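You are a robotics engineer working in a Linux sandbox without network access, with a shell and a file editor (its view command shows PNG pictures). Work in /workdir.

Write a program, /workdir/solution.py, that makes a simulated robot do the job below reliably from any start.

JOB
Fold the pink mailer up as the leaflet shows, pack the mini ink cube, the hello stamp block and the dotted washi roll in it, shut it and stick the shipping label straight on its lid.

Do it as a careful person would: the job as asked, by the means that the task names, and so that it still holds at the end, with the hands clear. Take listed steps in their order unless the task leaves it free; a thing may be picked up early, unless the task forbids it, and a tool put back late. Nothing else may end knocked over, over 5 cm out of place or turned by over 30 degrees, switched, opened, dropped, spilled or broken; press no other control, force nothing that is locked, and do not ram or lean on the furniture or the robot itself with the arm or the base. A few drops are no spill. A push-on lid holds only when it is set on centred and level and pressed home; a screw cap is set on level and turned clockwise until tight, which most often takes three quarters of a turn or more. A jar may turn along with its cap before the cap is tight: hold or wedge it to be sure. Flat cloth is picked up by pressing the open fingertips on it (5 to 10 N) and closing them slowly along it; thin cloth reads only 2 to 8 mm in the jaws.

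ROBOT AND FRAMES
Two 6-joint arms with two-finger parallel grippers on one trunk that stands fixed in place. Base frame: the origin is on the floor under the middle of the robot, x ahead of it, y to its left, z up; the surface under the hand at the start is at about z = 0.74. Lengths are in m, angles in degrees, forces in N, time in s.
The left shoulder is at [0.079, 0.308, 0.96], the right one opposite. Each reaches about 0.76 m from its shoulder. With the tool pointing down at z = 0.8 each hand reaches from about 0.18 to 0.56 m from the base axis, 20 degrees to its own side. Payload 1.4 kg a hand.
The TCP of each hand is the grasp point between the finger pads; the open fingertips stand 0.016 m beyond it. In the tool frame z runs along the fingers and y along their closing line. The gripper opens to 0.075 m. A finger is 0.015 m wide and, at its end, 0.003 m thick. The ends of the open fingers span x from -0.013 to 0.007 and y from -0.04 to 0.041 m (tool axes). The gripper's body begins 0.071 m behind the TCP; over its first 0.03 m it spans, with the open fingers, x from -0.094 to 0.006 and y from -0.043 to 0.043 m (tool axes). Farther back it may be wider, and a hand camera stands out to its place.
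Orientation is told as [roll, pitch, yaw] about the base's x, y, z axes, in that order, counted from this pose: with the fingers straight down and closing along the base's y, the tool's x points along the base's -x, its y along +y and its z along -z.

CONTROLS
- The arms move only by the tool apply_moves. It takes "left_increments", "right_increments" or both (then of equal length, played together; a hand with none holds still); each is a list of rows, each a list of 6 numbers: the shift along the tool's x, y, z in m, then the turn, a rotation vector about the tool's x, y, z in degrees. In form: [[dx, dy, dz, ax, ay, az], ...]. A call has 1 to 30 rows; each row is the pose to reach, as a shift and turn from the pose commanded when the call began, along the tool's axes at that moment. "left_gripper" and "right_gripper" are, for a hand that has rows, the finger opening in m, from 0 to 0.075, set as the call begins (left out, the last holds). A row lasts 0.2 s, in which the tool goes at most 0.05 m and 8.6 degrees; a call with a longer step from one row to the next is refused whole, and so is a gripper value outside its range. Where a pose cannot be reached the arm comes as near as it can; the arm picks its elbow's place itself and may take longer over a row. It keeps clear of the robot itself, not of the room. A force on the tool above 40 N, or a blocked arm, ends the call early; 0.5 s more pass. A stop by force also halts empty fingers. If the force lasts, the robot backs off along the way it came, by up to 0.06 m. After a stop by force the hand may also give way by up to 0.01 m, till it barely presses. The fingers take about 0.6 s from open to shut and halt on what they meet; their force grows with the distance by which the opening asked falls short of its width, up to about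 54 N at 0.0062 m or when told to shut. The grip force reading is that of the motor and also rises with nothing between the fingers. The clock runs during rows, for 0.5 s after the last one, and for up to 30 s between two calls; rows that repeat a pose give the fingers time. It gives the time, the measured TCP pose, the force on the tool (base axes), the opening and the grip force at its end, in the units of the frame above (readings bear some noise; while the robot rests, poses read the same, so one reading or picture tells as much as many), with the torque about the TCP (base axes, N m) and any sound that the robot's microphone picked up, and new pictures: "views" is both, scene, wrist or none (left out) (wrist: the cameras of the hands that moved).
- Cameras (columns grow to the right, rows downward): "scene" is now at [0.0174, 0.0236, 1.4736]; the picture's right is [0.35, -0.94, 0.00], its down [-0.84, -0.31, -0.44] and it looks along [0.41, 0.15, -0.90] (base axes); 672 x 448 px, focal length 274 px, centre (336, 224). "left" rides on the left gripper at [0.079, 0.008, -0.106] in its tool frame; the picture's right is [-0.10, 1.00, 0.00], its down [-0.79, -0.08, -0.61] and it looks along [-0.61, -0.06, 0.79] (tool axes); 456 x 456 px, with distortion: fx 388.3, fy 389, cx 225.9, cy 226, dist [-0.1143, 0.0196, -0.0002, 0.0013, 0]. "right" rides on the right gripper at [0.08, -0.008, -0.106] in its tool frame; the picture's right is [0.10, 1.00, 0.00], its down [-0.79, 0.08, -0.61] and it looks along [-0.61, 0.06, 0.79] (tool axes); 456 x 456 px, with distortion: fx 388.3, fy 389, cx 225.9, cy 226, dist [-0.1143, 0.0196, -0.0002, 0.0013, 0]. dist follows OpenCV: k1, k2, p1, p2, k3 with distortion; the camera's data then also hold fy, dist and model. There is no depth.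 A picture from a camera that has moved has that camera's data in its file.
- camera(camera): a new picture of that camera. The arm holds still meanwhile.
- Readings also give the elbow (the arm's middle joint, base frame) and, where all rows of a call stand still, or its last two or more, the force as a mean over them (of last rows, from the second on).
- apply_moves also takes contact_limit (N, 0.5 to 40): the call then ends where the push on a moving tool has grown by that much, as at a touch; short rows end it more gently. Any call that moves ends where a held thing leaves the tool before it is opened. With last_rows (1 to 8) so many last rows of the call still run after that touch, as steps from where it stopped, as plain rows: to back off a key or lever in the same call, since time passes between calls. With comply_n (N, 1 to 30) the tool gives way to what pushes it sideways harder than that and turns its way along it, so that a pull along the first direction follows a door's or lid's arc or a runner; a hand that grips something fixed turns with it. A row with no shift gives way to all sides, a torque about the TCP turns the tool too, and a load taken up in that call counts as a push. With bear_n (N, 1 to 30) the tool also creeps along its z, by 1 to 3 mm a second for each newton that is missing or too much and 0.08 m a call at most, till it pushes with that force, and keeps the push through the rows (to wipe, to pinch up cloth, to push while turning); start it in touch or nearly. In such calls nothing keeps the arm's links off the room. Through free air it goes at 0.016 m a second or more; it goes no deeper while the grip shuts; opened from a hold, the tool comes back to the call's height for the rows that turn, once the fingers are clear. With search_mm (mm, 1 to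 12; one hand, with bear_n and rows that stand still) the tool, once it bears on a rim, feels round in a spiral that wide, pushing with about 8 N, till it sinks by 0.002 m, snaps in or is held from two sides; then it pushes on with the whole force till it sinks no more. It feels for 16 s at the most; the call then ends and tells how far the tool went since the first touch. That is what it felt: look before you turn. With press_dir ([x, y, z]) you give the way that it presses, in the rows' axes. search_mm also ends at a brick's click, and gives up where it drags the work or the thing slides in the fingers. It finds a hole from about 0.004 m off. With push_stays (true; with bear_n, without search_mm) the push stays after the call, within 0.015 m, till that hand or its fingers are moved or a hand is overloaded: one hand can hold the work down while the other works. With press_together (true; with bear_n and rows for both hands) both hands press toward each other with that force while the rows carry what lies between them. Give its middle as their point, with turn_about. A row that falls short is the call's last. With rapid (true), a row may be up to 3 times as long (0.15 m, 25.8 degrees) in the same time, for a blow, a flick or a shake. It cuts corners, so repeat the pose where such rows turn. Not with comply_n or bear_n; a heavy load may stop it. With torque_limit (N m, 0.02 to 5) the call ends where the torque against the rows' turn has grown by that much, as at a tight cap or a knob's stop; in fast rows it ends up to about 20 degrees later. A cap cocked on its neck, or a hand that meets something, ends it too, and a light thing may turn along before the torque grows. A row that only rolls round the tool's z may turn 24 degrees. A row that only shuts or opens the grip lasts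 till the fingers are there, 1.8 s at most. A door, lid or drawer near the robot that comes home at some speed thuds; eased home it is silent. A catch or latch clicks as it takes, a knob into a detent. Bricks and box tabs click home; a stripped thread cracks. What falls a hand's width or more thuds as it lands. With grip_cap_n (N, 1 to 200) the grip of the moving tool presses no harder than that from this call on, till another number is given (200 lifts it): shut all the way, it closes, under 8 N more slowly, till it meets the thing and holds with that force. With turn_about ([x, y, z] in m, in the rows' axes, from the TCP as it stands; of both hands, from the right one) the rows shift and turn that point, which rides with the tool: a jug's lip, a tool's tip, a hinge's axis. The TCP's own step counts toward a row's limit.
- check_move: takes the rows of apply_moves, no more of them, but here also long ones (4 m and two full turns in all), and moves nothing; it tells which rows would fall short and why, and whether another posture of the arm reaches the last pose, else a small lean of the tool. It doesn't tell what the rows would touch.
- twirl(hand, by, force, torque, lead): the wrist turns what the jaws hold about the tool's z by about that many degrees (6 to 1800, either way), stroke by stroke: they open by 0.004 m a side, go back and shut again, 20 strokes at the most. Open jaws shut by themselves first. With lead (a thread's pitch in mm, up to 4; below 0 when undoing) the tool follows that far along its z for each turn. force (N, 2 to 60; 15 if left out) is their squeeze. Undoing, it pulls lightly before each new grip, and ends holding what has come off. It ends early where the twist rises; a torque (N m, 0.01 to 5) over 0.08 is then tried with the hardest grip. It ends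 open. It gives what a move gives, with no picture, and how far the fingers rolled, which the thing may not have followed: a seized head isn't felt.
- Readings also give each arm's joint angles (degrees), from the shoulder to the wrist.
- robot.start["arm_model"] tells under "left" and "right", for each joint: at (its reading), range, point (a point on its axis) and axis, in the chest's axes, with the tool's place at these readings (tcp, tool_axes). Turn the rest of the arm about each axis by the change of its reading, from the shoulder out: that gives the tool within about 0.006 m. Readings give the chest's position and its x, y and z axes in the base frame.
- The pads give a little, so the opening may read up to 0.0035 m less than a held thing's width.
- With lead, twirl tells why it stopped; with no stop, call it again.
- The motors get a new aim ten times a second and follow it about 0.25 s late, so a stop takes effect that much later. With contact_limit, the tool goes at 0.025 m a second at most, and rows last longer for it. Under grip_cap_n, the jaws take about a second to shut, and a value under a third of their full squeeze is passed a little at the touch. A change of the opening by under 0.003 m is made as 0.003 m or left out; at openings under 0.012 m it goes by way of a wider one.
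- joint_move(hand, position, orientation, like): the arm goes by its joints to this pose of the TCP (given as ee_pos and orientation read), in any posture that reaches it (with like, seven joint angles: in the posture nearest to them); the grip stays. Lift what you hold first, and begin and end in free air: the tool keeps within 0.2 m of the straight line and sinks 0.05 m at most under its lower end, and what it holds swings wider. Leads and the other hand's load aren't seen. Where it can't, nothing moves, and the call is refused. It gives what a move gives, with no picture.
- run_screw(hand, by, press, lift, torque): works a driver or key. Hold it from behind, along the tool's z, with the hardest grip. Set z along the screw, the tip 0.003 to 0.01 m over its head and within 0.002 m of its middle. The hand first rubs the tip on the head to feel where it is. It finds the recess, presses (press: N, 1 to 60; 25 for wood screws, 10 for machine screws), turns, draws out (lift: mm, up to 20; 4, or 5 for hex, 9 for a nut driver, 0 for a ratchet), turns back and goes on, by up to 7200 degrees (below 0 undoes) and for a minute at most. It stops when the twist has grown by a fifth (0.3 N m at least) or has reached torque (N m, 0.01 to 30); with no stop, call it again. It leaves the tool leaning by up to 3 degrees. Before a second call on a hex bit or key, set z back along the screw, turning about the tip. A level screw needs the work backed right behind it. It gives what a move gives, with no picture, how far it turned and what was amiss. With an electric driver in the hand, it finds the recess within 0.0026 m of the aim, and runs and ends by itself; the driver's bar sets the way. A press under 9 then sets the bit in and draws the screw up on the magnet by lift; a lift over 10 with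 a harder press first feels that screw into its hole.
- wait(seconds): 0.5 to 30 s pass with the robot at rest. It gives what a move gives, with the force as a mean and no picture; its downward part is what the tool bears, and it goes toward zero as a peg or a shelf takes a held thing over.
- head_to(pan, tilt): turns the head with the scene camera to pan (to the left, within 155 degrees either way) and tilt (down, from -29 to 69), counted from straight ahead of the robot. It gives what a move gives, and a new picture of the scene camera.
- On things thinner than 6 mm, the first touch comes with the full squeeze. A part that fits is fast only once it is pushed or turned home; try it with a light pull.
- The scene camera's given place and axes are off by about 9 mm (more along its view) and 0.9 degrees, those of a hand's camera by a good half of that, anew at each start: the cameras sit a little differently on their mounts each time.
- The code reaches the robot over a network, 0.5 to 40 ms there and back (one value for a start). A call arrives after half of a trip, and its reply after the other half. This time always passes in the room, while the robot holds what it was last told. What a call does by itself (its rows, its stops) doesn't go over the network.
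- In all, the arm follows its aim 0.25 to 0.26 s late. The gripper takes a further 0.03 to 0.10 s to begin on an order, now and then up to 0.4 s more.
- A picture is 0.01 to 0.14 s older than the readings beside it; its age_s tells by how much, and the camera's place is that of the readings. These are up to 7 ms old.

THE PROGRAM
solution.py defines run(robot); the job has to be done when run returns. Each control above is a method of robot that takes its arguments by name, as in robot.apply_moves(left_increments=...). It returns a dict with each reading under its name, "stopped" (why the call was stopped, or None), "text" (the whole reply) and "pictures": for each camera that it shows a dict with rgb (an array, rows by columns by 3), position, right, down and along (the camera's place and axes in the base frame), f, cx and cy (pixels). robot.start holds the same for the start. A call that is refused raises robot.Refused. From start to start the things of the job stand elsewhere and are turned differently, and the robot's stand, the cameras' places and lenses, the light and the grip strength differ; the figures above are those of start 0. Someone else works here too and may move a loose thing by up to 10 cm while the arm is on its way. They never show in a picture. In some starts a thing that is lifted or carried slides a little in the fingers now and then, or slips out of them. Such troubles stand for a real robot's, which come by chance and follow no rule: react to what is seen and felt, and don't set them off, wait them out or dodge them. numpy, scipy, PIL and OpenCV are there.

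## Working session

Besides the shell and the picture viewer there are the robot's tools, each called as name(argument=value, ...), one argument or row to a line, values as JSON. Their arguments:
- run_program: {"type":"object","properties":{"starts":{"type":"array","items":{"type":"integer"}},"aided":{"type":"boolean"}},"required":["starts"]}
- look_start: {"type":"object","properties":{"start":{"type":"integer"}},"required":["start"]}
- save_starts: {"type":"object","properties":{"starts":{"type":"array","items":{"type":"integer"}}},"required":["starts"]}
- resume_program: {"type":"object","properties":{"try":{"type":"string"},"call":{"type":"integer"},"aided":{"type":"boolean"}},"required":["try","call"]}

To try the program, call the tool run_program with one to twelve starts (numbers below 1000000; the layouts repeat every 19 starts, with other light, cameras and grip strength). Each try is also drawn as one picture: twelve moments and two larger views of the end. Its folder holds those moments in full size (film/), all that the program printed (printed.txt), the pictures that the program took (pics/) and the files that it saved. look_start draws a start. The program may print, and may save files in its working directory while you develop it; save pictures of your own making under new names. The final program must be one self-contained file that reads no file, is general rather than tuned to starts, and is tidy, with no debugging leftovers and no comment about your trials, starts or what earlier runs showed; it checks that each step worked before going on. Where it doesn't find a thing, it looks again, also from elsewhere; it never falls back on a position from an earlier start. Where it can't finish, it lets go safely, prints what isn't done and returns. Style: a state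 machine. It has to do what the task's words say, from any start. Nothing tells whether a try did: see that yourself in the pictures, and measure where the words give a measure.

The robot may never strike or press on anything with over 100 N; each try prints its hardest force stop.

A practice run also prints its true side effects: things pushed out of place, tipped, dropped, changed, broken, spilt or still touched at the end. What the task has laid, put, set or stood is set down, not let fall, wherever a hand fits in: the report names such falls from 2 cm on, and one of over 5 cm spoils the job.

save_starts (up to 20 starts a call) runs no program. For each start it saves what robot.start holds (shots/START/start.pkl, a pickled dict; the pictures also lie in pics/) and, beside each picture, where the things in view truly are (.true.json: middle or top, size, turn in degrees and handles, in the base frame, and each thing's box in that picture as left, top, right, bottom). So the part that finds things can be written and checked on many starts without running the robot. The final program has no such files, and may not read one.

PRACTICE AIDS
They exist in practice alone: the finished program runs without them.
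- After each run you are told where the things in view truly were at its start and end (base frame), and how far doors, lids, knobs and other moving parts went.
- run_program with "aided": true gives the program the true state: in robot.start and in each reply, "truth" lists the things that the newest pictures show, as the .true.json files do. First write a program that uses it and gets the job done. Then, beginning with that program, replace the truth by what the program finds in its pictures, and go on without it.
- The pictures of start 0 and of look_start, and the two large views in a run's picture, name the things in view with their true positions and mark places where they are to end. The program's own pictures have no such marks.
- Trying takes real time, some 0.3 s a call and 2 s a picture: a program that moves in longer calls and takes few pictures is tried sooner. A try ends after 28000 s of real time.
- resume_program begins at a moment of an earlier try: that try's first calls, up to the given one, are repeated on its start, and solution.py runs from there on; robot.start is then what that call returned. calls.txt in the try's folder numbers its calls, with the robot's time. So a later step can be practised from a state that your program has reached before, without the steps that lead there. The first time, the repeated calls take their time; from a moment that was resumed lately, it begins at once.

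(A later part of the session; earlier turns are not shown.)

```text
truly, at the start (base frame, m): pink mailer middle [0.356, 0.047, 0.75], turned -38.0 degrees; mini ink cube middle [0.216, 0.363, 0.758], turned 49.0 degrees; pink mailer inside top [0.359, 0.05, 0.752], turned -38.0 degrees; hello stamp block middle [0.359, 0.422, 0.758], turned 49.0 degrees; dotted washi roll middle [0.475, 0.342, 0.757], turned 177.0 degrees; shipping label middle [0.385, -0.231, 0.824], turned -90.0 degrees; pink mailer front wall middle [0.308, -0.014, 0.75], turned to 0.0 degrees (shut 90.0, open 0.0); pink mailer left front ear middle [0.229, 0.05, 0.75], turned to -0.0 degrees (shut 90.0, open 0.0); pink mailer left outer wall middle [0.27, 0.115, 0.75], turned to 0.0 degrees (shut 90.0, open 0.0); pink mailer left wall top middle [0.246, 0.133, 0.75], turned to -0.0 degrees (shut 90.0, open 0.0); green project mat middle [0.367, 0.084, 0.744], turned -90.0 degrees; pink mailer left inner wall middle [0.223, 0.151, 0.75], turned to -0.0 degrees (shut 90.0, open 0.0); pink mailer right front ear middle [0.39, -0.076, 0.75], turned to -0.0 degrees (shut 90.0, open 0.0); pink mailer back wall middle [0.404, 0.109, 0.75], turned to -0.0 degrees (shut 90.0, open 0.0); pink mailer left back ear middle [0.323, 0.171, 0.75], turned to 0.0 degrees (shut 90.0, open 0.0); pink mailer right outer wall middle [0.443, -0.02, 0.75], turned to 0.0 degrees (shut 90.0, open 0.0)
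truly, at the end (base frame, m): shipping label middle [0.355, 0.065, 0.803], turned -91.0 degrees; label feeder middle [0.43, -0.231, 0.786], turned -90.0 degrees; pink mailer left wall top middle [0.359, 0.163, 0.804], turned to 80.4 degrees (shut 90.0, open 0.0); pink mailer left inner wall middle [0.359, 0.16, 0.779], turned to 98.8 degrees (shut 90.0, open 0.0); pink mailer lid middle [0.358, 0.083, 0.801], turned to 91.4 degrees (shut 90.0, open 0.0); pink mailer front wall middle [0.306, 0.084, 0.777], turned to 89.3 degrees (shut 90.0, open 0.0); pink mailer tuck flap middle [0.309, 0.084, 0.776], turned to 88.0 degrees (shut 90.0, open 0.0); pink mailer right wall top middle [0.356, 0.003, 0.804], turned to 80.2 degrees (shut 90.0, open 0.0); pink mailer right outer wall middle [0.356, 0.0, 0.777], turned to 89.6 degrees (shut 90.0, open 0.0); pink mailer right inner wall middle [0.356, 0.007, 0.779], turned to 98.9 degrees (shut 90.0, open 0.0); pink mailer back wall middle [0.408, 0.082, 0.777], turned to 91.2 degrees (shut 90.0, open 0.0); green project mat middle [0.367, 0.084, 0.744], turned -90.0 degrees
truly, parts that move: pink mailer front wall turns from 90 (shut) to 0 (open) degrees: 0 at the start, 0 to 91.4 on the way, 89.3 at the end; pink mailer left front ear turns from 90 (shut) to 0 (open) degrees: -0 at the start, -0 to 151.4 on the way, 89.4 at the end; pink mailer left outer wall turns from 90 (shut) to 0 (open) degrees: 0 at the start, 0 to 90.5 on the way, 89.5 at the end; pink mailer left wall top turns from 90 (shut) to 0 (open) degrees: -0 at the start, -0 to 98.5 on the way, 80.4 at the end; pink mailer left inner wall turns from 90 (shut) to 0 (open) degrees: -0 at the start, -0 to 110 on the way, 98.8 at the end; pink mailer right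 front ear turns from 90 (shut) to 0 (open) degrees: -0 at the start, -0 to 155.6 on the way, 89.5 at the end; pink mailer back wall turns from 90 (shut) to 0 (open) degrees: -0 at the start, -0 to 143.7 on the way, 91.2 at the end; pink mailer left back ear turns from 90 (shut) to 0 (open) degrees: 0 at the start, -16.6 to 153.3 on the way, 89.5 at the end
The mailer is folded, packed, shut and labelled.

start 227: the program ran to its end; ended at 1143 s after 797 calls; force stops 0; side effects: none; picture: runs/118_start227/film.png
truly, at the start (base frame, m): pink mailer middle [0.47, 0.014, 0.75], turned -100.0 degrees; mini ink cube middle [0.478, 0.261, 0.758], turned -173.0 degrees; pink mailer inside top [0.474, 0.013, 0.752], turned -100.0 degrees; hello stamp block middle [0.599, 0.241, 0.758], turned -39.0 degrees; dotted washi roll middle [0.341, 0.332, 0.757], turned 127.0 degrees; shipping label middle [0.537, -0.295, 0.824], turned -90.0 degrees; pink mailer left front ear middle [0.413, 0.128, 0.75], turned to -0.0 degrees (shut 90.0, open 0.0); pink mailer right front ear middle [0.376, -0.073, 0.75], turned to -0.0 degrees (shut 90.0, open 0.0); pink mailer left wall top middle [0.495, 0.151, 0.75], turned to -0.0 degrees (shut 90.0, open 0.0); pink mailer left outer wall middle [0.49, 0.122, 0.75], turned to 0.0 degrees (shut 90.0, open 0.0); pink mailer front wall middle [0.394, 0.028, 0.75], turned to 0.0 degrees (shut 90.0, open 0.0); pink mailer left inner wall middle [0.501, 0.18, 0.75], turned to -0.0 degrees (shut 90.0, open 0.0); pink mailer right outer wall middle [0.45, -0.094, 0.75], turned to 0.0 degrees (shut 90.0, open 0.0); pink mailer right wall top middle [0.445, -0.124, 0.75], turned to -0.0 degrees (shut 90.0, open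 0.0); pink mailer right inner wall middle [0.439, -0.152, 0.75], turned to -0.0 degrees (shut 90.0, open 0.0); pink mailer left back ear middle [0.564, 0.101, 0.75], turned to 0.0 degrees (shut 90.0, open 0.0)
truly, at the end (base frame, m): shipping label middle [0.398, 0.003, 0.803], turned -90.0 degrees; label feeder middle [0.583, -0.295, 0.786], turned -90.0 degrees; pink mailer left wall top middle [0.399, 0.106, 0.804], turned to 80.1 degrees (shut 90.0, open 0.0); pink mailer left outer wall middle [0.399, 0.11, 0.777], turned to 89.6 degrees (shut 90.0, open 0.0); pink mailer left inner wall middle [0.399, 0.103, 0.779], turned to 99.1 degrees (shut 90.0, open 0.0); pink mailer right wall top middle [0.399, -0.054, 0.804], turned to 80.4 degrees (shut 90.0, open 0.0); pink mailer right outer wall middle [0.399, -0.057, 0.777], turned to 89.5 degrees (shut 90.0, open 0.0); pink mailer right inner wall middle [0.399, -0.05, 0.779], turned to 98.8 degrees (shut 90.0, open 0.0); pink mailer right lid wing middle [0.399, -0.044, 0.782], turned to 95.2 degrees (shut 90.0, open 0.0)
truly, parts that move: pink mailer left front ear turns from 90 (shut) to 0 (open) degrees: -0 at the start, -0 to 152.1 on the way, 89.4 at the end; pink mailer right front ear turns from 90 (shut) to 0 (open) degrees: -0 at the start, -0 to 153.9 on the way, 89.4 at the end; pink mailer left wall top turns from 90 (shut) to 0 (open) degrees: -0 at the start, -0 to 97.4 on the way, 80.1 at the end; pink mailer left outer wall turns from 90 (shut) to 0 (open) degrees: 0 at the start, 0 to 90.5 on the way, 89.6 at the end; pink mailer front wall turns from 90 (shut) to 0 (open) degrees: 0 at the start, 0 to 91.3 on the way, 89.3 at the end; pink mailer left inner wall turns from 90 (shut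) to 0 (open) degrees: -0 at the start, -0 to 110.5 on the way, 99.1 at the end; pink mailer right outer wall turns from 90 (shut) to 0 (open) degrees: 0 at the start, 0 to 90.5 on the way, 89.5 at the end; pink mailer right wall top turns from 90 (shut) to 0 (open) degrees: -0 at the start, -0.2 to 99.4 on the way, 80.4 at the end
square_up: the right hand cannot reach [381.  64.   9.]
The mailer is folded, packed, shut and labelled.

start 228: the program ran to its end; ended at 1024 s after 705 calls; force stops 0; side effects: none; picture: runs/118_start228/film.png
truly, at the start (base frame, m): pink mailer middle [0.348, 0.098, 0.75], turned -86.0 degrees; mini ink cube middle [0.437, 0.487, 0.758], turned -99.0 degrees; pink mailer inside top [0.352, 0.098, 0.752], turned -86.0 degrees; hello stamp block middle [0.502, 0.32, 0.758], turned 161.0 degrees; dotted washi roll middle [0.361, 0.406, 0.757], turned 118.0 degrees; shipping label middle [0.397, -0.196, 0.824], turned -90.0 degrees; pink mailer right front ear middle [0.279, -0.01, 0.75], turned to -0.0 degrees (shut 90.0, open 0.0); pink mailer front wall middle [0.271, 0.092, 0.75], turned to 0.0 degrees (shut 90.0, open 0.0); pink mailer right outer wall middle [0.356, -0.012, 0.75], turned to 0.0 degrees (shut 90.0, open 0.0); pink mailer right wall top middle [0.359, -0.041, 0.75], turned to -0.0 degrees (shut 90.0, open 0.0); pink mailer right inner wall middle [0.361, -0.07, 0.75], turned to -0.0 degrees (shut 90.0, open 0.0); pink mailer left inner wall middle [0.336, 0.266, 0.75], turned to -0.0 degrees (shut 90.0, open 0.0); pink mailer left wall top middle [0.338, 0.237, 0.75], turned to -0.0 degrees (shut 90.0, open 0.0); pink mailer left front ear middle [0.264, 0.194, 0.75], turned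 to -0.0 degrees (shut 90.0, open 0.0); pink mailer right back ear middle [0.432, 0.002, 0.75], turned to 0.0 degrees (shut 90.0, open 0.0); green project mat middle [0.382, 0.119, 0.744], turned -90.0 degrees
truly, at the end (base frame, m): shipping label middle [0.352, 0.101, 0.803], turned -90.0 degrees; label feeder middle [0.443, -0.196, 0.786], turned -90.0 degrees; pink mailer left wall top middle [0.355, 0.201, 0.804], turned to 80.6 degrees (shut 90.0, open 0.0); pink mailer left inner wall middle [0.355, 0.197, 0.779], turned to 98.5 degrees (shut 90.0, open 0.0); pink mailer lid middle [0.354, 0.12, 0.801], turned to 91.5 degrees (shut 90.0, open 0.0); pink mailer front wall middle [0.301, 0.121, 0.777], turned to 89.3 degrees (shut 90.0, open 0.0); pink mailer tuck flap middle [0.304, 0.121, 0.776], turned to 88.0 degrees (shut 90.0, open 0.0); pink mailer back wall middle [0.404, 0.119, 0.777], turned to 91.2 degrees (shut 90.0, open 0.0); green project mat middle [0.383, 0.12, 0.744], turned -90.0 degrees; pink mailer right wall top middle [0.352, 0.04, 0.804], turned to 81.7 degrees (shut 90.0, open 0.0); pink mailer right outer wall middle [0.352, 0.037, 0.777], turned to 89.5 degrees (shut 90.0, open 0.0); pink mailer right inner wall middle [0.352, 0.044, 0.779], turned to 97.5 degrees (shut 90.0, open 0.0); pink mailer right lid wing middle [0.352, 0.05, 0.782], turned to 95.0 degrees (shut 90.0, open 0.0)
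truly, parts that move: pink mailer right front ear turns from 90 (shut) to 0 (open) degrees: -0 at the start, -0 to 157.9 on the way, 89.5 at the end; pink mailer front wall turns from 90 (shut) to 0 (open) degrees: 0 at the start, 0 to 91.4 on the way, 89.3 at the end; pink mailer right outer wall turns from 90 (shut) to 0 (open) degrees: 0 at the start, 0 to 90.6 on the way, 89.5 at the end; pink mailer right wall top turns from 90 (shut) to 0 (open) degrees: -0 at the start, -0.2 to 99.2 on the way, 81.7 at the end; pink mailer right inner wall turns from 90 (shut) to 0 (open) degrees: -0 at the start, -0 to 110.6 on the way, 97.5 at the end; pink mailer left inner wall turns from 90 (shut) to 0 (open) degrees: -0 at the start, -0 to 109.6 on the way, 98.5 at the end; pink mailer left wall top turns from 90 (shut) to 0 (open) degrees: -0 at the start, -0 to 99.3 on the way, 80.6 at the end; pink mailer left front ear turns from 90 (shut) to 0 (open) degrees: -0 at the start, -0 to 149.9 on the way, 89.4 at the end
pack: the ink cube has been moved
The mailer is folded, packed, shut and labelled.

start 229: the program ran to its end; ended at 979 s after 660 calls; force stops 0; side effects: none; picture: runs/118_start229/film.png
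truly, at the start (base frame, m): pink mailer middle [0.352, 0.001, 0.75], turned -89.0 degrees; mini ink cube middle [0.571, 0.204, 0.758], turned 100.0 degrees; pink mailer inside top [0.356, 0.001, 0.752], turned -89.0 degrees; hello stamp block middle [0.514, 0.273, 0.758], turned 81.0 degrees; dotted washi roll middle [0.395, 0.386, 0.757], turned 137.0 degrees; shipping label middle [0.446, -0.313, 0.824], turned -89.0 degrees; pink mailer right front ear middle [0.277, -0.102, 0.75], turned to -0.0 degrees (shut 90.0, open 0.0); pink mailer front wall middle [0.274, 0.0, 0.75], turned to 0.0 degrees (shut 90.0, open 0.0); pink mailer right outer wall middle [0.353, -0.109, 0.75], turned to 0.0 degrees (shut 90.0, open 0.0); pink mailer right wall top middle [0.354, -0.139, 0.75], turned to -0.0 degrees (shut 90.0, open 0.0); pink mailer right inner wall middle [0.354, -0.168, 0.75], turned to -0.0 degrees (shut 90.0, open 0.0); pink mailer left front ear middle [0.274, 0.102, 0.75], turned to -0.0 degrees (shut 90.0, open 0.0); pink mailer right back ear middle [0.43, -0.1, 0.75], turned to 0.0 degrees (shut 90.0, open 0.0); pink mailer back wall middle [0.43, 0.002, 0.75], turned to -0.0 degrees (shut 90.0, open 0.0); green project mat middle [0.427, 0.002, 0.744], turned -89.0 degrees; pink mailer left outer wall middle [0.351, 0.111, 0.75], turned to 0.0 degrees (shut 90.0, open 0.0)
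truly, at the end (base frame, m): shipping label middle [0.359, -0.015, 0.803], turned -89.0 degrees; label feeder middle [0.492, -0.312, 0.786], turned -89.0 degrees; pink mailer left wall top middle [0.356, 0.086, 0.804], turned to 80.2 degrees (shut 90.0, open 0.0); pink mailer left outer wall middle [0.356, 0.09, 0.777], turned to 89.6 degrees (shut 90.0, open 0.0); pink mailer right wall top middle [0.361, -0.074, 0.804], turned to 79.7 degrees (shut 90.0, open 0.0); pink mailer left inner wall middle [0.356, 0.083, 0.779], turned to 98.9 degrees (shut 90.0, open 0.0); pink mailer right outer wall middle [0.361, -0.077, 0.777], turned to 89.6 degrees (shut 90.0, open 0.0); pink mailer right inner wall middle [0.361, -0.07, 0.779], turned to 99.4 degrees (shut 90.0, open 0.0); pink mailer right lid wing middle [0.361, -0.065, 0.782], turned to 93.6 degrees (shut 90.0, open 0.0)
truly, parts that move: pink mailer right front ear turns from 90 (shut) to 0 (open) degrees: -0 at the start, -0 to 154 on the way, 89.4 at the end; pink mailer front wall turns from 90 (shut) to 0 (open) degrees: 0 at the start, 0 to 91.3 on the way, 89.3 at the end; pink mailer right outer wall turns from 90 (shut) to 0 (open) degrees: 0 at the start, -0.1 to 90.5 on the way, 89.6 at the end; pink mailer right wall top turns from 90 (shut) to 0 (open) degrees: -0 at the start, -0.2 to 98.6 on the way, 79.7 at the end; pink mailer right inner wall turns from 90 (shut) to 0 (open) degrees: -0 at the start, -0 to 110.2 on the way, 99.4 at the end; pink mailer left front ear turns from 90 (shut) to 0 (open) degrees: -0 at the start, -0 to 147.4 on the way, 89.4 at the end; pink mailer right back ear turns from 90 (shut) to 0 (open) degrees: 0 at the start, -8.8 to 154.4 on the way, 90.1 at the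 end; pink mailer back wall turns from 90 (shut) to 0 (open) degrees: -0 at the start, -0 to 146.5 on the way, 91.2 at the end
The mailer is folded, packed, shut and labelled.

start 230: the program ran to its end; ended at 1074 s after 742 calls; force stops 0; side effects: none; picture: runs/118_start230/film.png
truly, at the start (base frame, m): pink mailer middle [0.341, 0.043, 0.75], turned -93.0 degrees; mini ink cube middle [0.498, 0.384, 0.758], turned -16.0 degrees; pink mailer inside top [0.345, 0.043, 0.752], turned -93.0 degrees; hello stamp block middle [0.541, 0.198, 0.758], turned -128.0 degrees; dotted washi roll middle [0.28, 0.331, 0.757], turned 128.0 degrees; shipping label middle [0.396, -0.226, 0.824], turned -89.0 degrees; pink mailer left inner wall middle [0.349, 0.212, 0.75], turned to -0.0 degrees (shut 90.0, open 0.0); pink mailer right front ear middle [0.26, -0.055, 0.75], turned to -0.0 degrees (shut 90.0, open 0.0); pink mailer front wall middle [0.263, 0.047, 0.75], turned to 0.0 degrees (shut 90.0, open 0.0); pink mailer left wall top middle [0.348, 0.183, 0.75], turned to -0.0 degrees (shut 90.0, open 0.0); pink mailer right outer wall middle [0.336, -0.067, 0.75], turned to 0.0 degrees (shut 90.0, open 0.0); pink mailer right wall top middle [0.335, -0.097, 0.75], turned to -0.0 degrees (shut 90.0, open 0.0); pink mailer left outer wall middle [0.346, 0.153, 0.75], turned to 0.0 degrees (shut 90.0, open 0.0); pink mailer left front ear middle [0.269, 0.149, 0.75], turned to -0.0 degrees (shut 90.0, open 0.0); pink mailer right inner wall middle [0.333, -0.125, 0.75], turned to -0.0 degrees (shut 90.0, open 0.0); pink mailer right back ear middle [0.413, -0.063, 0.75], turned to 0.0 degrees (shut 90.0, open 0.0)
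truly, at the end (base frame, m): shipping label middle [0.362, 0.069, 0.803], turned -91.0 degrees; label feeder middle [0.442, -0.225, 0.786], turned -89.0 degrees; pink mailer left wall top middle [0.365, 0.168, 0.804], turned to 79.7 degrees (shut 90.0, open 0.0); pink mailer left inner wall middle [0.364, 0.164, 0.779], turned to 99.4 degrees (shut 90.0, open 0.0); pink mailer lid middle [0.363, 0.088, 0.801], turned to 91.4 degrees (shut 90.0, open 0.0); pink mailer front wall middle [0.311, 0.089, 0.777], turned to 89.2 degrees (shut 90.0, open 0.0); pink mailer tuck flap middle [0.314, 0.089, 0.776], turned to 88.1 degrees (shut 90.0, open 0.0); pink mailer right wall top middle [0.36, 0.008, 0.804], turned to 80.0 degrees (shut 90.0, open 0.0); pink mailer right outer wall middle [0.36, 0.004, 0.777], turned to 89.6 degrees (shut 90.0, open 0.0); pink mailer right inner wall middle [0.36, 0.011, 0.779], turned to 99.1 degrees (shut 90.0, open 0.0); pink mailer back wall middle [0.413, 0.086, 0.777], turned to 91.3 degrees (shut 90.0, open 0.0); pink mailer right lid wing middle [0.361, 0.017, 0.782], turned to 93.4 degrees (shut 90.0, open 0.0); green project mat middle [0.374, 0.088, 0.744], turned -89.0 degrees
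truly, parts that move: pink mailer left inner wall turns from 90 (shut) to 0 (open) degrees: -0 at the start, -0 to 109.5 on the way, 99.4 at the end; pink mailer right front ear turns from 90 (shut) to 0 (open) degrees: -0 at the start, -0 to 155.2 on the way, 89.5 at the end; pink mailer front wall turns from 90 (shut) to 0 (open) degrees: 0 at the start, 0 to 91.3 on the way, 89.2 at the end; pink mailer left wall top turns from 90 (shut) to 0 (open) degrees: -0 at the start, -0 to 95.9 on the way, 79.7 at the end; pink mailer right outer wall turns from 90 (shut) to 0 (open) degrees: 0 at the start, -0.1 to 90.5 on the way, 89.6 at the end; pink mailer right wall top turns from 90 (shut) to 0 (open) degrees: -0 at the start, -0.2 to 99.1 on the way, 80 at the end; pink mailer left outer wall turns from 90 (shut) to 0 (open) degrees: 0 at the start, 0 to 90.5 on the way, 89.6 at the end; pink mailer left front ear turns from 90 (shut) to 0 (open) degrees: -0 at the start, -0 to 147.7 on the way, 89.4 at the end
The mailer is folded, packed, shut and labelled.

start 231: the program ran to its end; ended at 1081 s after 757 calls; force stops 0; side effects: none; picture: runs/118_start231/film.png
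truly, at the start (base frame, m): pink mailer middle [0.244, 0.058, 0.75], turned -89.0 degrees; mini ink cube middle [0.447, 0.404, 0.758], turned -136.0 degrees; pink mailer inside top [0.248, 0.058, 0.752], turned -89.0 degrees; hello stamp block middle [0.343, 0.413, 0.758], turned -12.0 degrees; dotted washi roll middle [0.476, 0.325, 0.757], turned -48.0 degrees; shipping label middle [0.339, -0.256, 0.824], turned -89.0 degrees; pink mailer back wall middle [0.322, 0.059, 0.75], turned to -0.0 degrees (shut 90.0, open 0.0); green project mat middle [0.319, 0.059, 0.744], turned -89.0 degrees; pink mailer right outer wall middle [0.246, -0.052, 0.75], turned to 0.0 degrees (shut 90.0, open 0.0); pink mailer right back ear middle [0.322, -0.043, 0.75], turned to 0.0 degrees (shut 90.0, open 0.0); pink mailer right wall top middle [0.246, -0.082, 0.75], turned to -0.0 degrees (shut 90.0, open 0.0); pink mailer front wall middle [0.167, 0.057, 0.75], turned to 0.0 degrees (shut 90.0, open 0.0); pink mailer lid middle [0.399, 0.06, 0.75], turned to -0.0 degrees (shut 90.0, open 0.0); pink mailer right lid wing middle [0.401, -0.031, 0.75], turned to 0.0 degrees (shut 90.0, open 0.0); pink mailer right inner wall middle [0.247, -0.111, 0.75], turned to -0.0 degrees (shut 90.0, open 0.0); pink mailer left back ear middle [0.319, 0.161, 0.75], turned to 0.0 degrees (shut 90.0, open 0.0)
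truly, at the end (base frame, m): shipping label middle [0.352, 0.046, 0.803], turned -89.0 degrees; label feeder middle [0.385, -0.255, 0.786], turned -89.0 degrees; pink mailer left wall top middle [0.352, 0.149, 0.804], turned to 79.6 degrees (shut 90.0, open 0.0); pink mailer left inner wall middle [0.352, 0.145, 0.779], turned to 99.5 degrees (shut 90.0, open 0.0); pink mailer right wall top middle [0.354, -0.012, 0.804], turned to 79.8 degrees (shut 90.0, open 0.0); pink mailer lid middle [0.353, 0.069, 0.801], turned to 91.4 degrees (shut 90.0, open 0.0); pink mailer right outer wall middle [0.354, -0.015, 0.777], turned to 89.6 degrees (shut 90.0, open 0.0); pink mailer front wall middle [0.301, 0.068, 0.777], turned to 89.2 degrees (shut 90.0, open 0.0); pink mailer tuck flap middle [0.304, 0.068, 0.776], turned to 88.1 degrees (shut 90.0, open 0.0); pink mailer right inner wall middle [0.354, -0.008, 0.779], turned to 99.3 degrees (shut 90.0, open 0.0); pink mailer back wall middle [0.404, 0.069, 0.777], turned to 91.3 degrees (shut 90.0, open 0.0)
truly, parts that move: pink mailer back wall turns from 90 (shut) to 0 (open) degrees: -0 at the start, -0 to 143.8 on the way, 91.3 at the end; pink mailer right outer wall turns from 90 (shut) to 0 (open) degrees: 0 at the start, 0 to 90.5 on the way, 89.6 at the end; pink mailer right back ear turns from 90 (shut) to 0 (open) degrees: 0 at the start, -6.4 to 155.6 on the way, 90.1 at the end; pink mailer right wall top turns from 90 (shut) to 0 (open) degrees: -0 at the start, -0.3 to 99 on the way, 79.8 at the end; pink mailer front wall turns from 90 (shut) to 0 (open) degrees: 0 at the start, 0 to 91.3 on the way, 89.2 at the end; pink mailer lid turns from 90 (shut) to 0 (open) degrees: -0 at the start, -8.9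 to 91.5 on the way, 91.4 at the end; pink mailer right lid wing turns from 90 (shut) to 0 (open) degrees: 0 at the start, 0 to 158.7 on the way, 94.2 at the end; pink mailer right inner wall turns from 90 (shut) to 0 (open) degrees: -0 at the start, -0 to 110.1 on the way, 99.3 at the end
The mailer is folded, packed, shut and labelled.

start 232: the program ran to its end; ended at 1080 s after 726 calls; force stops 0; side effects: none; picture: runs/118_start232/film.png
truly, at the start (base frame, m): pink mailer middle [0.295, 0.103, 0.75], turned -90.0 degrees; mini ink cube middle [0.412, 0.479, 0.758], turned 32.0 degrees; pink mailer inside top [0.299, 0.103, 0.752], turned -90.0 degrees; hello stamp block middle [0.394, 0.366, 0.758], turned 89.0 degrees; dotted washi roll middle [0.526, 0.377, 0.757], turned -125.0 degrees; shipping label middle [0.385, -0.212, 0.824], turned -90.0 degrees; pink mailer right outer wall middle [0.295, -0.007, 0.75], turned to 0.0 degrees (shut 90.0, open 0.0); pink mailer right wall top middle [0.295, -0.037, 0.75], turned to -0.0 degrees (shut 90.0, open 0.0); pink mailer right front ear middle [0.218, 0.001, 0.75], turned to -0.0 degrees (shut 90.0, open 0.0); pink mailer right inner wall middle [0.295, -0.066, 0.75], turned to -0.0 degrees (shut 90.0, open 0.0); pink mailer right back ear middle [0.371, 0.0, 0.75], turned to 0.0 degrees (shut 90.0, open 0.0); pink mailer front wall middle [0.217, 0.103, 0.75], turned to 0.0 degrees (shut 90.0, open 0.0); pink mailer back wall middle [0.373, 0.103, 0.75], turned to -0.0 degrees (shut 90.0, open 0.0); green project mat middle [0.37, 0.103, 0.744], turned -90.0 degrees; pink mailer right lid wing middle [0.45, 0.011, 0.75], turned to 0.0 degrees (shut 90.0, open 0.0);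 pink mailer left inner wall middle [0.295, 0.272, 0.75], turned to -0.0 degrees (shut 90.0, open 0.0)
truly, at the end (base frame, m): pink mailer middle [0.364, 0.103, 0.75], turned -90.0 degrees; shipping label middle [0.368, 0.086, 0.803], turned -91.0 degrees; label feeder middle [0.431, -0.212, 0.786], turned -90.0 degrees; pink mailer left wall top middle [0.364, 0.183, 0.804], turned to 80.0 degrees (shut 90.0, open 0.0); pink mailer left outer wall middle [0.364, 0.187, 0.777], turned to 89.6 degrees (shut 90.0, open 0.0); pink mailer left inner wall middle [0.364, 0.18, 0.779], turned to 99.1 degrees (shut 90.0, open 0.0); pink mailer lid middle [0.364, 0.103, 0.801], turned to 91.5 degrees (shut 90.0, open 0.0); pink mailer front wall middle [0.312, 0.104, 0.777], turned to 89.3 degrees (shut 90.0, open 0.0); pink mailer tuck flap middle [0.315, 0.104, 0.776], turned to 88.0 degrees (shut 90.0, open 0.0); pink mailer right wall top middle [0.363, 0.023, 0.804], turned to 79.7 degrees (shut 90.0, open 0.0); pink mailer right outer wall middle [0.363, 0.02, 0.777], turned to 89.6 degrees (shut 90.0, open 0.0); pink mailer back wall middle [0.415, 0.103, 0.777], turned to 91.2 degrees (shut 90.0, open 0.0); green project mat middle [0.37, 0.103, 0.744], turned -90.0 degrees; pink mailer right inner wall middle [0.363, 0.027, 0.779], turned to 99.4 degrees (shut 90.0, open 0.0)
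truly, parts that move: pink mailer right outer wall turns from 90 (shut) to 0 (open) degrees: 0 at the start, 0 to 90.5 on the way, 89.6 at the end; pink mailer right wall top turns from 90 (shut) to 0 (open) degrees: -0 at the start, -0.3 to 99.1 on the way, 79.7 at the end; pink mailer right front ear turns from 90 (shut) to 0 (open) degrees: -0 at the start, -0 to 153 on the way, 89.4 at the end; pink mailer right inner wall turns from 90 (shut) to 0 (open) degrees: -0 at the start, -0 to 110.3 on the way, 99.4 at the end; pink mailer right back ear turns from 90 (shut) to 0 (open) degrees: 0 at the start, -6.1 to 156.6 on the way, 90.2 at the end; pink mailer front wall turns from 90 (shut) to 0 (open) degrees: 0 at the start, 0 to 91.4 on the way, 89.3 at the end; pink mailer back wall turns from 90 (shut) to 0 (open) degrees: -0 at the start, -0 to 144.5 on the way, 91.2 at the end; pink mailer right lid wing turns from 90 (shut) to 0 (open) degrees: 0 at the start, 0 to 158.9 on the way, 94.4 at the end
pack: the washi roll has been moved
The mailer is folded, packed, shut and labelled.

start 233: the program ran to its end; ended at 1100 s after 769 calls; force stops 0; side effects: none; picture: runs/118_start233/film.png
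truly, at the start (base frame, m): pink mailer middle [0.287, -0.031, 0.75], turned -90.0 degrees; mini ink cube middle [0.496, 0.133, 0.758], turned -40.0 degrees; pink mailer inside top [0.291, -0.031, 0.752], turned -90.0 degrees; hello stamp block middle [0.27, 0.34, 0.758], turned 53.0 degrees; dotted washi roll middle [0.304, 0.22, 0.757], turned 138.0 degrees; shipping label middle [0.378, -0.345, 0.824], turned -90.0 degrees; pink mailer left inner wall middle [0.287, 0.138, 0.75], turned to -0.0 degrees (shut 90.0, open 0.0); pink mailer left wall top middle [0.287, 0.109, 0.75], turned to -0.0 degrees (shut 90.0, open 0.0); pink mailer left back ear middle [0.363, 0.072, 0.75], turned to 0.0 degrees (shut 90.0, open 0.0); pink mailer left outer wall middle [0.287, 0.079, 0.75], turned to 0.0 degrees (shut 90.0, open 0.0); pink mailer right outer wall middle [0.287, -0.141, 0.75], turned to 0.0 degrees (shut 90.0, open 0.0); pink mailer right front ear middle [0.211, -0.133, 0.75], turned to -0.0 degrees (shut 90.0, open 0.0); pink mailer right wall top middle [0.287, -0.17, 0.75], turned to -0.0 degrees (shut 90.0, open 0.0); pink mailer left lid wing middle [0.442, 0.061, 0.75], turned to 0.0 degrees (shut 90.0, open 0.0); pink mailer front wall middle [0.209, -0.031, 0.75], turned to 0.0 degrees (shut 90.0, open 0.0); pink mailer right inner wall middle [0.287, -0.199, 0.75], turned to -0.0 degrees (shut 90.0, open 0.0)
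truly, at the end (base frame, m): shipping label middle [0.369, -0.047, 0.803], turned -90.0 degrees; label feeder middle [0.424, -0.345, 0.786], turned -90.0 degrees; pink mailer right wall top middle [0.369, -0.105, 0.804], turned to 84.2 degrees (shut 90.0, open 0.0); pink mailer left wall top middle [0.372, 0.055, 0.804], turned to 79.8 degrees (shut 90.0, open 0.0); pink mailer right outer wall middle [0.369, -0.109, 0.777], turned to 89.5 degrees (shut 90.0, open 0.0); pink mailer right inner wall middle [0.369, -0.102, 0.778], turned to 95.0 degrees (shut 90.0, open 0.0); pink mailer right lid wing middle [0.37, -0.096, 0.782], turned to 94.8 degrees (shut 90.0, open 0.0); pink mailer left inner wall middle [0.372, 0.051, 0.779], turned to 99.3 degrees (shut 90.0, open 0.0)
truly, parts that move: pink mailer left inner wall turns from 90 (shut) to 0 (open) degrees: -0 at the start, -0 to 110.2 on the way, 99.3 at the end; pink mailer left wall top turns from 90 (shut) to 0 (open) degrees: -0 at the start, -0 to 97.8 on the way, 79.8 at the end; pink mailer left back ear turns from 90 (shut) to 0 (open) degrees: 0 at the start, -17.4 to 153.2 on the way, 89.5 at the end; pink mailer left outer wall turns from 90 (shut) to 0 (open) degrees: 0 at the start, 0 to 90.5 on the way, 89.6 at the end; pink mailer right outer wall turns from 90 (shut) to 0 (open) degrees: 0 at the start, 0 to 90.5 on the way, 89.5 at the end; pink mailer right front ear turns from 90 (shut) to 0 (open) degrees: -0 at the start, -0 to 156.4 on the way, 89.4 at the end; pink mailer right wall top turns from 90 (shut) to 0 (open) degrees: -0 at the start, -0.2 to 98.8 on the way, 84.2 at the end; pink mailer left lid wing turns from 90 (shut) to 0 (open) degrees: 0 at the start, 0 to 158.2 on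 the way, 93.9 at the end
The mailer is folded, packed, shut and labelled.

start 238: the program ran to its end; ended at 1265 s after 853 calls; force stops 1, the hardest at 40 N; side effects: none; picture: runs/118_start238/film.png
truly, at the start (base frame, m): pink mailer middle [0.254, -0.219, 0.75], turned -132.0 degrees; mini ink cube middle [0.367, 0.056, 0.758], turned -145.0 degrees; pink mailer inside top [0.257, -0.221, 0.752], turned -132.0 degrees; hello stamp block middle [0.507, -0.019, 0.758], turned 69.0 degrees; dotted washi roll middle [0.536, -0.205, 0.757], turned -79.0 degrees; shipping label middle [0.038, -0.501, 0.824], turned -135.0 degrees; pink mailer right back ear middle [0.243, -0.346, 0.75], turned to 0.0 degrees (shut 90.0, open 0.0); pink mailer right lid wing middle [0.31, -0.39, 0.75], turned to 0.0 degrees (shut 90.0, open 0.0); pink mailer left front ear middle [0.265, -0.091, 0.75], turned to -0.0 degrees (shut 90.0, open 0.0); pink mailer right outer wall middle [0.181, -0.301, 0.75], turned to 0.0 degrees (shut 90.0, open 0.0); green project mat middle [0.251, -0.269, 0.744], turned -135.0 degrees; pink mailer back wall middle [0.313, -0.271, 0.75], turned to -0.0 degrees (shut 90.0, open 0.0); pink mailer lid middle [0.37, -0.321, 0.75], turned to -0.0 degrees (shut 90.0, open 0.0); pink mailer left inner wall middle [0.366, -0.092, 0.75], turned to -0.0 degrees (shut 90.0, open 0.0); pink mailer left wall top middle [0.347, -0.114, 0.75], turned to -0.0 degrees (shut 90.0, open 0.0); pink mailer left outer wall middle [0.327, -0.136, 0.75], turned to 0.0 degrees (shut 90.0, open 0.0)
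truly, at the end (base frame, m): shipping label middle [0.379, -0.107, 0.803], turned -93.0 degrees; mailer leaflet middle [0.482, -0.501, 0.873], turned -135.0 degrees; label feeder middle [0.07, -0.534, 0.786], turned -135.0 degrees; green project mat middle [0.252, -0.269, 0.744], turned -135.0 degrees; pink mailer left wall top middle [0.382, -0.005, 0.804], turned to 89.2 degrees (shut 90.0, open 0.0); pink mailer left inner wall middle [0.382, -0.009, 0.778], turned to 90.0 degrees (shut 90.0, open 0.0); pink mailer right wall top middle [0.377, -0.166, 0.804], turned to 79.8 degrees (shut 90.0, open 0.0); pink mailer right outer wall middle [0.377, -0.169, 0.777], turned to 89.6 degrees (shut 90.0, open 0.0); pink mailer right inner wall middle [0.377, -0.162, 0.779], turned to 99.3 degrees (shut 90.0, open 0.0); pink mailer front wall middle [0.328, -0.084, 0.777], turned to 89.3 degrees (shut 90.0, open 0.0); pink mailer tuck flap middle [0.331, -0.084, 0.776], turned to 88.0 degrees (shut 90.0, open 0.0); pink mailer lid middle [0.38, -0.086, 0.801], turned to 91.5 degrees (shut 90.0, open 0.0); pink mailer back wall middle [0.43, -0.087, 0.777], turned to 91.2 degrees (shut 90.0, open 0.0); wrapped notelet pack middle [0.191, -0.842, 0.755], turned -142.0 degrees
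truly, parts that move: pink mailer right back ear turns from 90 (shut) to 0 (open) degrees: 0 at the start, -14.9 to 153.6 on the way, 89.4 at the end; pink mailer right lid wing turns from 90 (shut) to 0 (open) degrees: 0 at the start, 0 to 158.9 on the way, 94.2 at the end; pink mailer left front ear turns from 90 (shut) to 0 (open) degrees: -0 at the start, -0 to 155.6 on the way, 89.5 at the end; pink mailer right outer wall turns from 90 (shut) to 0 (open) degrees: 0 at the start, 0 to 90.5 on the way, 89.6 at the end; pink mailer back wall turns from 90 (shut) to 0 (open) degrees: -0 at the start, -0 to 143.2 on the way, 91.2 at the end; pink mailer lid turns from 90 (shut) to 0 (open) degrees: -0 at the start, -9.7 to 91.5 on the way, 91.5 at the end; pink mailer left inner wall turns from 90 (shut) to 0 (open) degrees: -0 at the start, -0 to 110 on the way, 90 at the end; pink mailer left wall top turns from 90 (shut) to 0 (open) degrees: -0 at the start, -0.3 to 98.6 on the way, 89.2 at the end
pack: a move was cut short (the arm would meet the robot's body)
The mailer is folded, packed, shut and labelled.
```

```bash
cd /workdir && dev/py dev/build.py lib; cp -r src old/src_118; dev/py dev/berth.py 118; grep -n "\b[lr][ti]:" runs/118_start238/log.txt | grep -v "curl\|raise_side\|roll_side" | cut -c1-170 | head -40; grep -B2 -A2 "the force" runs/118_start238/log.txt | cut -c1-220
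```

```text
118 223 pur[ 4 -1]w-s -4 tea[2 3]w-s -1 tan[ 0 -2]w-s -2
118 224 pur[ 7 -2]w-s -3 tea[1 1]w-s  1 tan[2 1]w-s -2
118 225 pur[ 6 -1]w-s -5 tea[0 1]w-s -1 tan[-2  1]w-s  1
118 226 pur[ 4 -3]w-s -5 tea[0 2]w-s  0 tan[0 2]w-s -2
118 227 pur[ 2 -5]w-s  2 tea[1 3]w-s  2 tan[-3  2]w-s  1
118 228 pur[ 3 -3]w-s -4 tea[3 0]w-s -3 tan[-1  2]w-s -2
118 229 pur[ 5 -3]w-s -1 tea[2 3]w-s  2 tan[-1  2]w-s  3
118 230 pur[6 0]w-s -5 tea[0 1]w-s -1 tan[-1  3]w-s -0
118 231 pur[ 7 -3]w-s -2 tea[3 3]w-s  0 tan[-2  4]w-s -2
118 232 pur[ 4 -2]w-s -3 tea[-1  2]w-s  1 tan[1 0]w-s -2
118 233 pur[ 6 -1]w-s -5 tea[2 2]w-s -1 tan[2 2]w-s -4
118 238 pur[ 6 -5]w-s -3 tea[1 0]w-s -3 tan[ 0 -1]w-s -1
130:[145] square_up/drag r[-44 187 3] e[1.4 3.7 -1.2] F[-0 -0 -1] g59.8/0 W4/7 li:0 rfe:0 :T334,-93,-16
138:[156] travel/travel r[-14 -363 199] e[-0 -0.1 -0.9] F[0 0 1] g74.8/0 W2/2 front:2 rt:0 ri:0
243:[285] bend_back_wall_over/lift_lid r[221 -49 55] e[4.2 -8.3 0.2] F[0 2 -1] g0.0/42 W24/2 back:25 lo:4 lt:0 lbe:1 :T367,-89,-8 z7 t4
321:[378] side_wall/click_side_wall r[-22 -78 25] e[0.7 2.6 3.6] F[1 -1 -1] g14.9/4 W19/4 ro:89 rt:77 rfe:89 rbe:89
322:[379] click_side_wall/pinch r[-22 -80 25] e[0.3 0.5 3.5] F[1 -0 -2] g8.7/37 W19/3 ro:90 rt:70 ri:111 rfe:90 rbe:90
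324:[380] side_wall/click_side_wall r[-22 -82 24] e[0.8 1.6 3.5] F[1 -1 -9] g13.3/11 W17/11 back:85 rt:80 ri:100
326:[382] click_side_wall/let_go r[-22 -82 24] e[0.7 0.9 3.3] F[1 -0 -3] g30.3/0 W18/2 back:88 ri:99 rfe:89 rbe:89
397:[466] side_wall/click_side_wall l[-21 77 27] e[1.5 -3.5 5.5] F[0 1 -0] g15.1/5 W4/11 back:90 lo:89 lt:78 li:91 lfe:89 lbe:89
398:[467] click_side_wall/pinch l[-21 78 27] e[1.5 -3.3 5.4] F[0 1 -0] g12.7/29 W3/10 lo:90 lt:72 li:100 lfe:90 lbe:90
399:[468] side_wall/click_side_wall l[-21 77 27] e[1.6 -3.8 5.5] F[0 1 -0] g15.8/1 W3/13 lo:89 lt:76 li:93 lfe:89 lbe:89
401:[470] click_side_wall/pinch l[-21 80 26] e[1.5 -1.3 5 ] F[0 0 -0] g8.9/37 W4/10 lo:90 lt:70 li:110 lfe:90 lbe:90 :T368,-91,-8 z1 t0
403:[471] side_wall/click_side_wall l[-21 81 25] e[1.7 -2.4 4.7] F[0 1 -8] g12.7/13 W11/11 lt:80 li:100 :T368,-91,-8
405:[473] click_side_wall/let_go l[-20 82 26] e[2.2 -1.8 5.3] F[0 0 -2] g29.7/0 W0/13 li:99 lfe:89 lbe:89
698:[753] hold_wall_top/press_on l[10 76 57] e[-0.4 -3 0.4] F[-0 -2 -17] g0.0/42 W18/2 lt:88 li:91
699:[754] travel/travel r[49 -85 215] e[-0.5 -0 -0.6] F[0 -0 0] g43.9/0 W17/4 lt:89 li:90
791:[853] end W4/3 front:89 back:91 lid:92 flap:88 lo:90 lt:89 li:90 lw:94 ro:90 rt:80 ri:99 rw:94 white:379,-107,54,-93 t3
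[467] click_side_wall/pinch l[-21 78 27] e[1.5 -3.3 5.4] F[0 1 -0] g12.7/29 W3/10 lo:90 lt:72 li:100 lfe:90 lbe:90
[468] side_wall/click_side_wall l[-21 77 27] e[1.6 -3.8 5.5] F[0 1 -0] g15.8/1 W3/13 lo:89 lt:76 li:93 lfe:89 lbe:89
  call 469 apply_moves stopped in row 1 (right hand): the force on the tool passed its limit at 40 N (the readings are from after the stop); the commanded pose is now the measured one [-1.0, -1.1, 0.2] [0.2, 0.2, 2.2]
[470] click_side_wall/pinch l[-21 80 26] e[1.5 -1.3 5 ] F[0 0 -0] g8.9/37 W4/10 lo:90 lt:70 li:110 lfe:90 lbe:90 :T368,-91,-8 z1 t0
  call 471 apply_moves {'heard': 'click'}
```

```bash
cd /workdir && grep -l "press_side_wall" runs/*/log.txt | tail -5; grep -h "press_side_wall" runs/1*/log.txt | tail -8 | cut -c1-150; S=1 dev/lg 118.229 | cut -c1-900; grep -h "hold_wall_top/press_on" runs/118*/log.txt | grep -v "F\[[-0-9]* [-0-9]* -\?[0-5]\]" | cut -c1-120
```

```text
229: 0 survey l;6 calibrate l;52 make_room l;74 make_room l;74 square_up l;74 raise_lid l;109 square_up l;109 stand_ear l;141 lift_front l;158 stand_back l;188 first_back_ear l;213 stand_front l;236 side_wall l;283 change_sides l;288 other_ears r;329 side_wall r;371 pack r;406 pack r;437 pack r;468 pack r;473 wing r;498 wing l;528 tuck_flap l;544 make_elbow_room l;544 shut l;585 take_label l;602 lay_label r;616 leave_label r;627 press_label r;656 finish r;659 done r;!! The mailer is folded, packed, shut and labelled.;659 END None;

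[627] hold_wall_top/press_on r[9 -80 56] e[-0.6 -0.9 -0.3] F[0 2 -17] g0.0/40 W3/20 
[679] hold_wall_top/press_on r[9 -78 55] e[-0.8 0.6 -1.3] F[0 2 -16] g0.0/41 W4/17 
[606] hold_wall_top/press_on r[8 -79 57] e[-2.2 -0.2 0.5] F[0 2 -17] g0.0/44 W2/19 
[630] hold_wall_top/press_on r[8 -80 56] e[-1.7 -0.6 -0.5] F[0 3 -17] g0.0/44 W3/19 
[691] hold_wall_top/press_on r[8 -78 56] e[-1.6 1.2 -0.6] F[0 2 -17] g0.0/46 W3/17 rfe:89
[602] hold_wall_top/press_on r[11 -79 58] e[1.1 -0 1.3] F[0 3 -17] g0.0/42 W3/21 
[557] hold_wall_top/press_on r[5 -79 56] e[-4.6 0.1 -0.9] F[1 2 -17] g0.0/45 W3/18 
[638] hold_wall_top/press_on r[7 -79 56] e[-2.9 -0.1 -0.3] F[0 2 -17] g0.0/41 W3/19 
[653] hold_wall_top/press_on r[9 -78 56] e[-1.3 1 -0.7] F[0 2 -17] g0.0/45 W3/20 
[622] hold_wall_top/press_on r[8 -79 56] e[-2 -0 -0.5] F[0 2 -17] g0.0/44 W4/19 
[664] hold_wall_top/press_on r[9 -78 56] e[-0.9 1.2 -0.6] F[0 2 -17] g0.0/42 W2/19 rt:81 ri:98
[753] hold_wall_top/press_on l[10 76 57] e[-0.4 -3 0.4] F[-0 -2 -17] g0.0/42 W18/2 lt:88 li:91
```

```bash
cd /workdir && dev/py - <<'E'
import sys; sys.path.insert(0,'dev')
from ed import *
sub('''        if not self.body.clicked:
            press_side_wall(hand)
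        return "pack" if''','''        return "seat_wall"

    def seat_wall(self):
        press_side_wall(self.worker)
        return "pack" if''')
E
dev/py dev/build.py dev until=pack from=118.229:236; cat dev/build.py | head -40; sed -n '/^def run/,$p' dev/harness.py
```

```text
#!/usr/bin/env python3
"""build.py final | lib | dev [until=a,b] [fail=N] [from=RUN:CALL] [exp=FILE]"""
import sys,glob,base64,zlib
src=''.join(open(f).read() for f in sorted(glob.glob('/workdir/src/*.py'))); o=dict(a.split('=') for a in sys.argv[2:])
if sys.argv[1]!='final':
    src+=open('/workdir/dev/harness.py').read()
    open('/workdir/dev/lib.py','w').write(src)
    if sys.argv[1]=='lib': sys.exit()
    ck=None
    if 'from' in o:
        r,c=o['from'].split(':'); ck=base64.b85encode(zlib.compress(open(glob.glob(f'/workdir/runs/{int(r.split(".")[0]):03d}_{"start"+r.split(".")[1] if "." in r else "*"}/c{int(c):04d}.pkl')[0],'rb').read()))
    src+='\nRESUME=%r\nUNTIL=%r\nMAXFAIL=%s\n'%(ck,o.get('until','').split(','),o.get('fail',99))+(open(o['exp']).read() if 'exp' in o else '')
compile(src,'solution.py','exec'); open('/workdir/solution.py','w').write(src.rstrip()+'\n')
def run(robot):
    try: main(robot)
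    except Exception as e: log('!!',traceback.format_exc()[-700:])
```

resume_program(
  try="118_start229",
  call=236,
  aided=true,
)

```text
start 229: the program ran to its end; ended at 554 s after 162 calls; force stops 0; side effects: km box front is still touched; picture: runs/119_start229/film.png
truly, at the start (base frame, m): pink mailer middle [0.352, 0.001, 0.75], turned -89.0 degrees; mini ink cube middle [0.571, 0.204, 0.758], turned 100.0 degrees; pink mailer inside top [0.356, 0.001, 0.752], turned -89.0 degrees; hello stamp block middle [0.514, 0.273, 0.758], turned 81.0 degrees; dotted washi roll middle [0.395, 0.386, 0.757], turned 137.0 degrees; shipping label middle [0.446, -0.313, 0.824], turned -89.0 degrees; pink mailer right front ear middle [0.277, -0.102, 0.75], turned to -0.0 degrees (shut 90.0, open 0.0); pink mailer front wall middle [0.274, 0.0, 0.75], turned to 0.0 degrees (shut 90.0, open 0.0); pink mailer right outer wall middle [0.353, -0.109, 0.75], turned to 0.0 degrees (shut 90.0, open 0.0); pink mailer right wall top middle [0.354, -0.139, 0.75], turned to -0.0 degrees (shut 90.0, open 0.0); pink mailer right inner wall middle [0.354, -0.168, 0.75], turned to -0.0 degrees (shut 90.0, open 0.0); pink mailer left front ear middle [0.274, 0.102, 0.75], turned to -0.0 degrees (shut 90.0, open 0.0); pink mailer right back ear middle [0.43, -0.1, 0.75], turned to 0.0 degrees (shut 90.0, open 0.0); pink mailer back wall middle [0.43, 0.002, 0.75], turned to -0.0 degrees (shut 90.0, open 0.0); green project mat middle [0.427, 0.002, 0.744], turned -89.0 degrees; pink mailer left outer wall middle [0.351, 0.111, 0.75], turned to 0.0 degrees (shut 90.0, open 0.0)
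truly, at the end (base frame, m): pink mailer middle [0.358, 0.004, 0.75], turned -89.0 degrees; mini ink cube middle [0.592, 0.284, 0.758], turned 90.0 degrees; pink mailer inside top [0.362, 0.004, 0.752], turned -89.0 degrees; hello stamp block middle [0.514, 0.273, 0.758], turned 81.0 degrees; dotted washi roll middle [0.395, 0.386, 0.757], turned 137.0 degrees; shipping label middle [0.447, -0.313, 0.824], turned -89.0 degrees; pink mailer right wall top middle [0.359, -0.076, 0.804], turned to 85.8 degrees (shut 90.0, open 0.0); pink mailer front wall middle [0.306, 0.003, 0.777], turned to 89.4 degrees (shut 90.0, open 0.0); pink mailer right lid wing middle [0.411, -0.086, 0.854], turned to 0.0 degrees (shut 90.0, open 0.0); pink mailer left wall top middle [0.356, 0.084, 0.804], turned to 84.3 degrees (shut 90.0, open 0.0); pink mailer left inner wall middle [0.356, 0.081, 0.778], turned to 94.9 degrees (shut 90.0, open 0.0); pink mailer right inner wall middle [0.359, -0.072, 0.778], turned to 93.4 degrees (shut 90.0, open 0.0); pink mailer right outer wall middle [0.359, -0.079, 0.777], turned to 89.5 degrees (shut 90.0, open 0.0); pink mailer left outer wall middle [0.356, 0.088, 0.777], turned to 89.5 degrees (shut 90.0, open 0.0); pink mailer right back ear middle [0.389, -0.075, 0.776], turned to 89.4 degrees (shut 90.0, open 0.0); pink mailer lid middle [0.409, 0.005, 0.853], turned to 0.8 degrees (shut 90.0, open 0.0)
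truly, parts that move: pink mailer right front ear turns from 90 (shut) to 0 (open) degrees: -0 at the start, -0 to 154.1 on the way, 89.4 at the end; pink mailer front wall turns from 90 (shut) to 0 (open) degrees: 0 at the start, 0 to 89.4 on the way, 89.4 at the end; pink mailer right outer wall turns from 90 (shut) to 0 (open) degrees: 0 at the start, -0.1 to 90.5 on the way, 89.5 at the end; pink mailer right wall top turns from 90 (shut) to 0 (open) degrees: -0 at the start, -0.2 to 98.7 on the way, 85.8 at the end; pink mailer right inner wall turns from 90 (shut) to 0 (open) degrees: -0 at the start, -0 to 110.6 on the way, 93.4 at the end; pink mailer left front ear turns from 90 (shut) to 0 (open) degrees: -0 at the start, -0 to 147.4 on the way, 89.4 at the end; pink mailer right back ear turns from 90 (shut) to 0 (open) degrees: 0 at the start, -8.8 to 155.9 on the way, 89.4 at the end; pink mailer back wall turns from 90 (shut) to 0 (open) degrees: -0 at the start, -0 to 146.5 on the way, 89.3 at the end
```

```bash
cd /workdir && grep -A13 "== [0-9]* seat_wall" runs/119_start229/log.txt | cut -c1-150
```

```text
== 282 seat_wall left f0 t=402.9
[284] travel/travel l[-24 82 144] e[-1.8 -0.6 -1.5] F[0 0 0] g23.8/0 W3/20 lid:1 flap:1 lo:89
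[285] travel/travel l[-5 77 144] e[0.2 1 -1.2] F[-0 -0 1] g23.8/0 W3/21 
[286] travel/travel l[-7 76 78] e[-1.5 0.2 -1.6] F[0 0 1] g23.8/0 W2/21 lo:90
[288] look ls box [353.    3.7   1.1] T354,2,1 agr 0.91 96/146 front=90(89) back=89(88) lid=-1(1) lo=90(90) lt=81(80) li=98(99) lfe=90(89) lbe=90(89) 
[289] press_side_wall/press_on l[-6 75 65] e[-1.4 -0.7 -1.2] F[0 0 0] g23.8/0 W3/21 
[290] settle/settle l[-6 77 64] e[-1.5 0.7 -1.9] F[-0 -0 1] g23.8/0 W6/21 
[291] settle/settle l[-5 76 66] e[0 -0.1 0.2] F[-0 -0 -0] g23.8/0 W3/20 
[292] press_side_wall/press_on l[-6 80 55] e[-1.3 3.8 -2.2] F[-0 -1 -1] g23.8/0 W3/20 
[293] press_side_wall/press_on l[-6 79 56] e[-0.9 3 -2 ] F[-0 -0 -21] g23.8/0 W24/20 lt:84 li:95
[294] press_side_wall/let_go l[-7 79 55] e[-1.8 3.2 -2.7] F[-0 -0 1] g23.8/0 W5/23 
[295] press_side_wall/let_go l[-6 79 77] e[-1.1 3.4 -0.7] F[-0 -1 0] g23.8/0 W3/22 
== 295 change_sides left f0 t=417.9
[296] travel/let_go r[-53 -39 29] e[0.9 1.5 2.7] F[0 0 -2] g2.6/32 W2/7 
--
== 383 seat_wall right f0 t=538.5
[385] travel/travel r[-22 -84 143] e[0.9 -0.5 -2.9] F[-1 0 2] g23.8/0 W12/3 back:89
[386] travel/travel r[-4 -77 144] e[0.9 -0.7 -1.4] F[-0 0 1] g23.8/0 W12/5 
[387] travel/travel r[-6 -76 79] e[-0.8 0.4 -1 ] F[0 -0 0] g23.8/0 W12/3 back:90
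[389] look rs box [357.    5.9   0.4] T358,4,1 agr 0.89 80/143 front=89(89) back=90(90) lid=-1(1) flap=1~2 lo=90(90) lt=81(84) li=98(95) lfe=90 lbe=90
[390] press_side_wall/press_on r[-6 -75 65] e[-0.6 1 -0.7] F[0 -0 0] g23.8/0 W13/3 
[391] settle/settle r[-5 -76 65] e[0.1 -0.4 -1.2] F[-0 0 1] g23.8/0 W12/5 
[392] settle/settle r[-6 -76 64] e[-0.7 0.1 -1.4] F[-0 0 1] g23.8/0 W11/2 
[393] settle/settle r[-3 -76 67] e[2.1 0.2 1.1] F[-0 0 -0] g23.8/0 W12/1 
[394] press_side_wall/press_on r[-7 -79 55] e[-1.5 -3.1 -2.3] F[-0 0 -1] g23.8/0 W12/6 
[395] press_side_wall/press_on r[-7 -76 55] e[-2.4 -0.3 -2.8] F[0 -0 -21] g23.8/0 W8/25 rt:86 ri:94
[396] press_side_wall/let_go r[-6 -80 56] e[-1.1 -3.7 -2.2] F[-0 1 1] g23.8/0 W12/4 ro:89 ri:93
[397] press_side_wall/let_go r[-4 -78 75] e[1.1 -2.4 -2.4] F[-1 0 1] g23.8/0 W13/5 ro:90
== 397 END pack t=554.3
```

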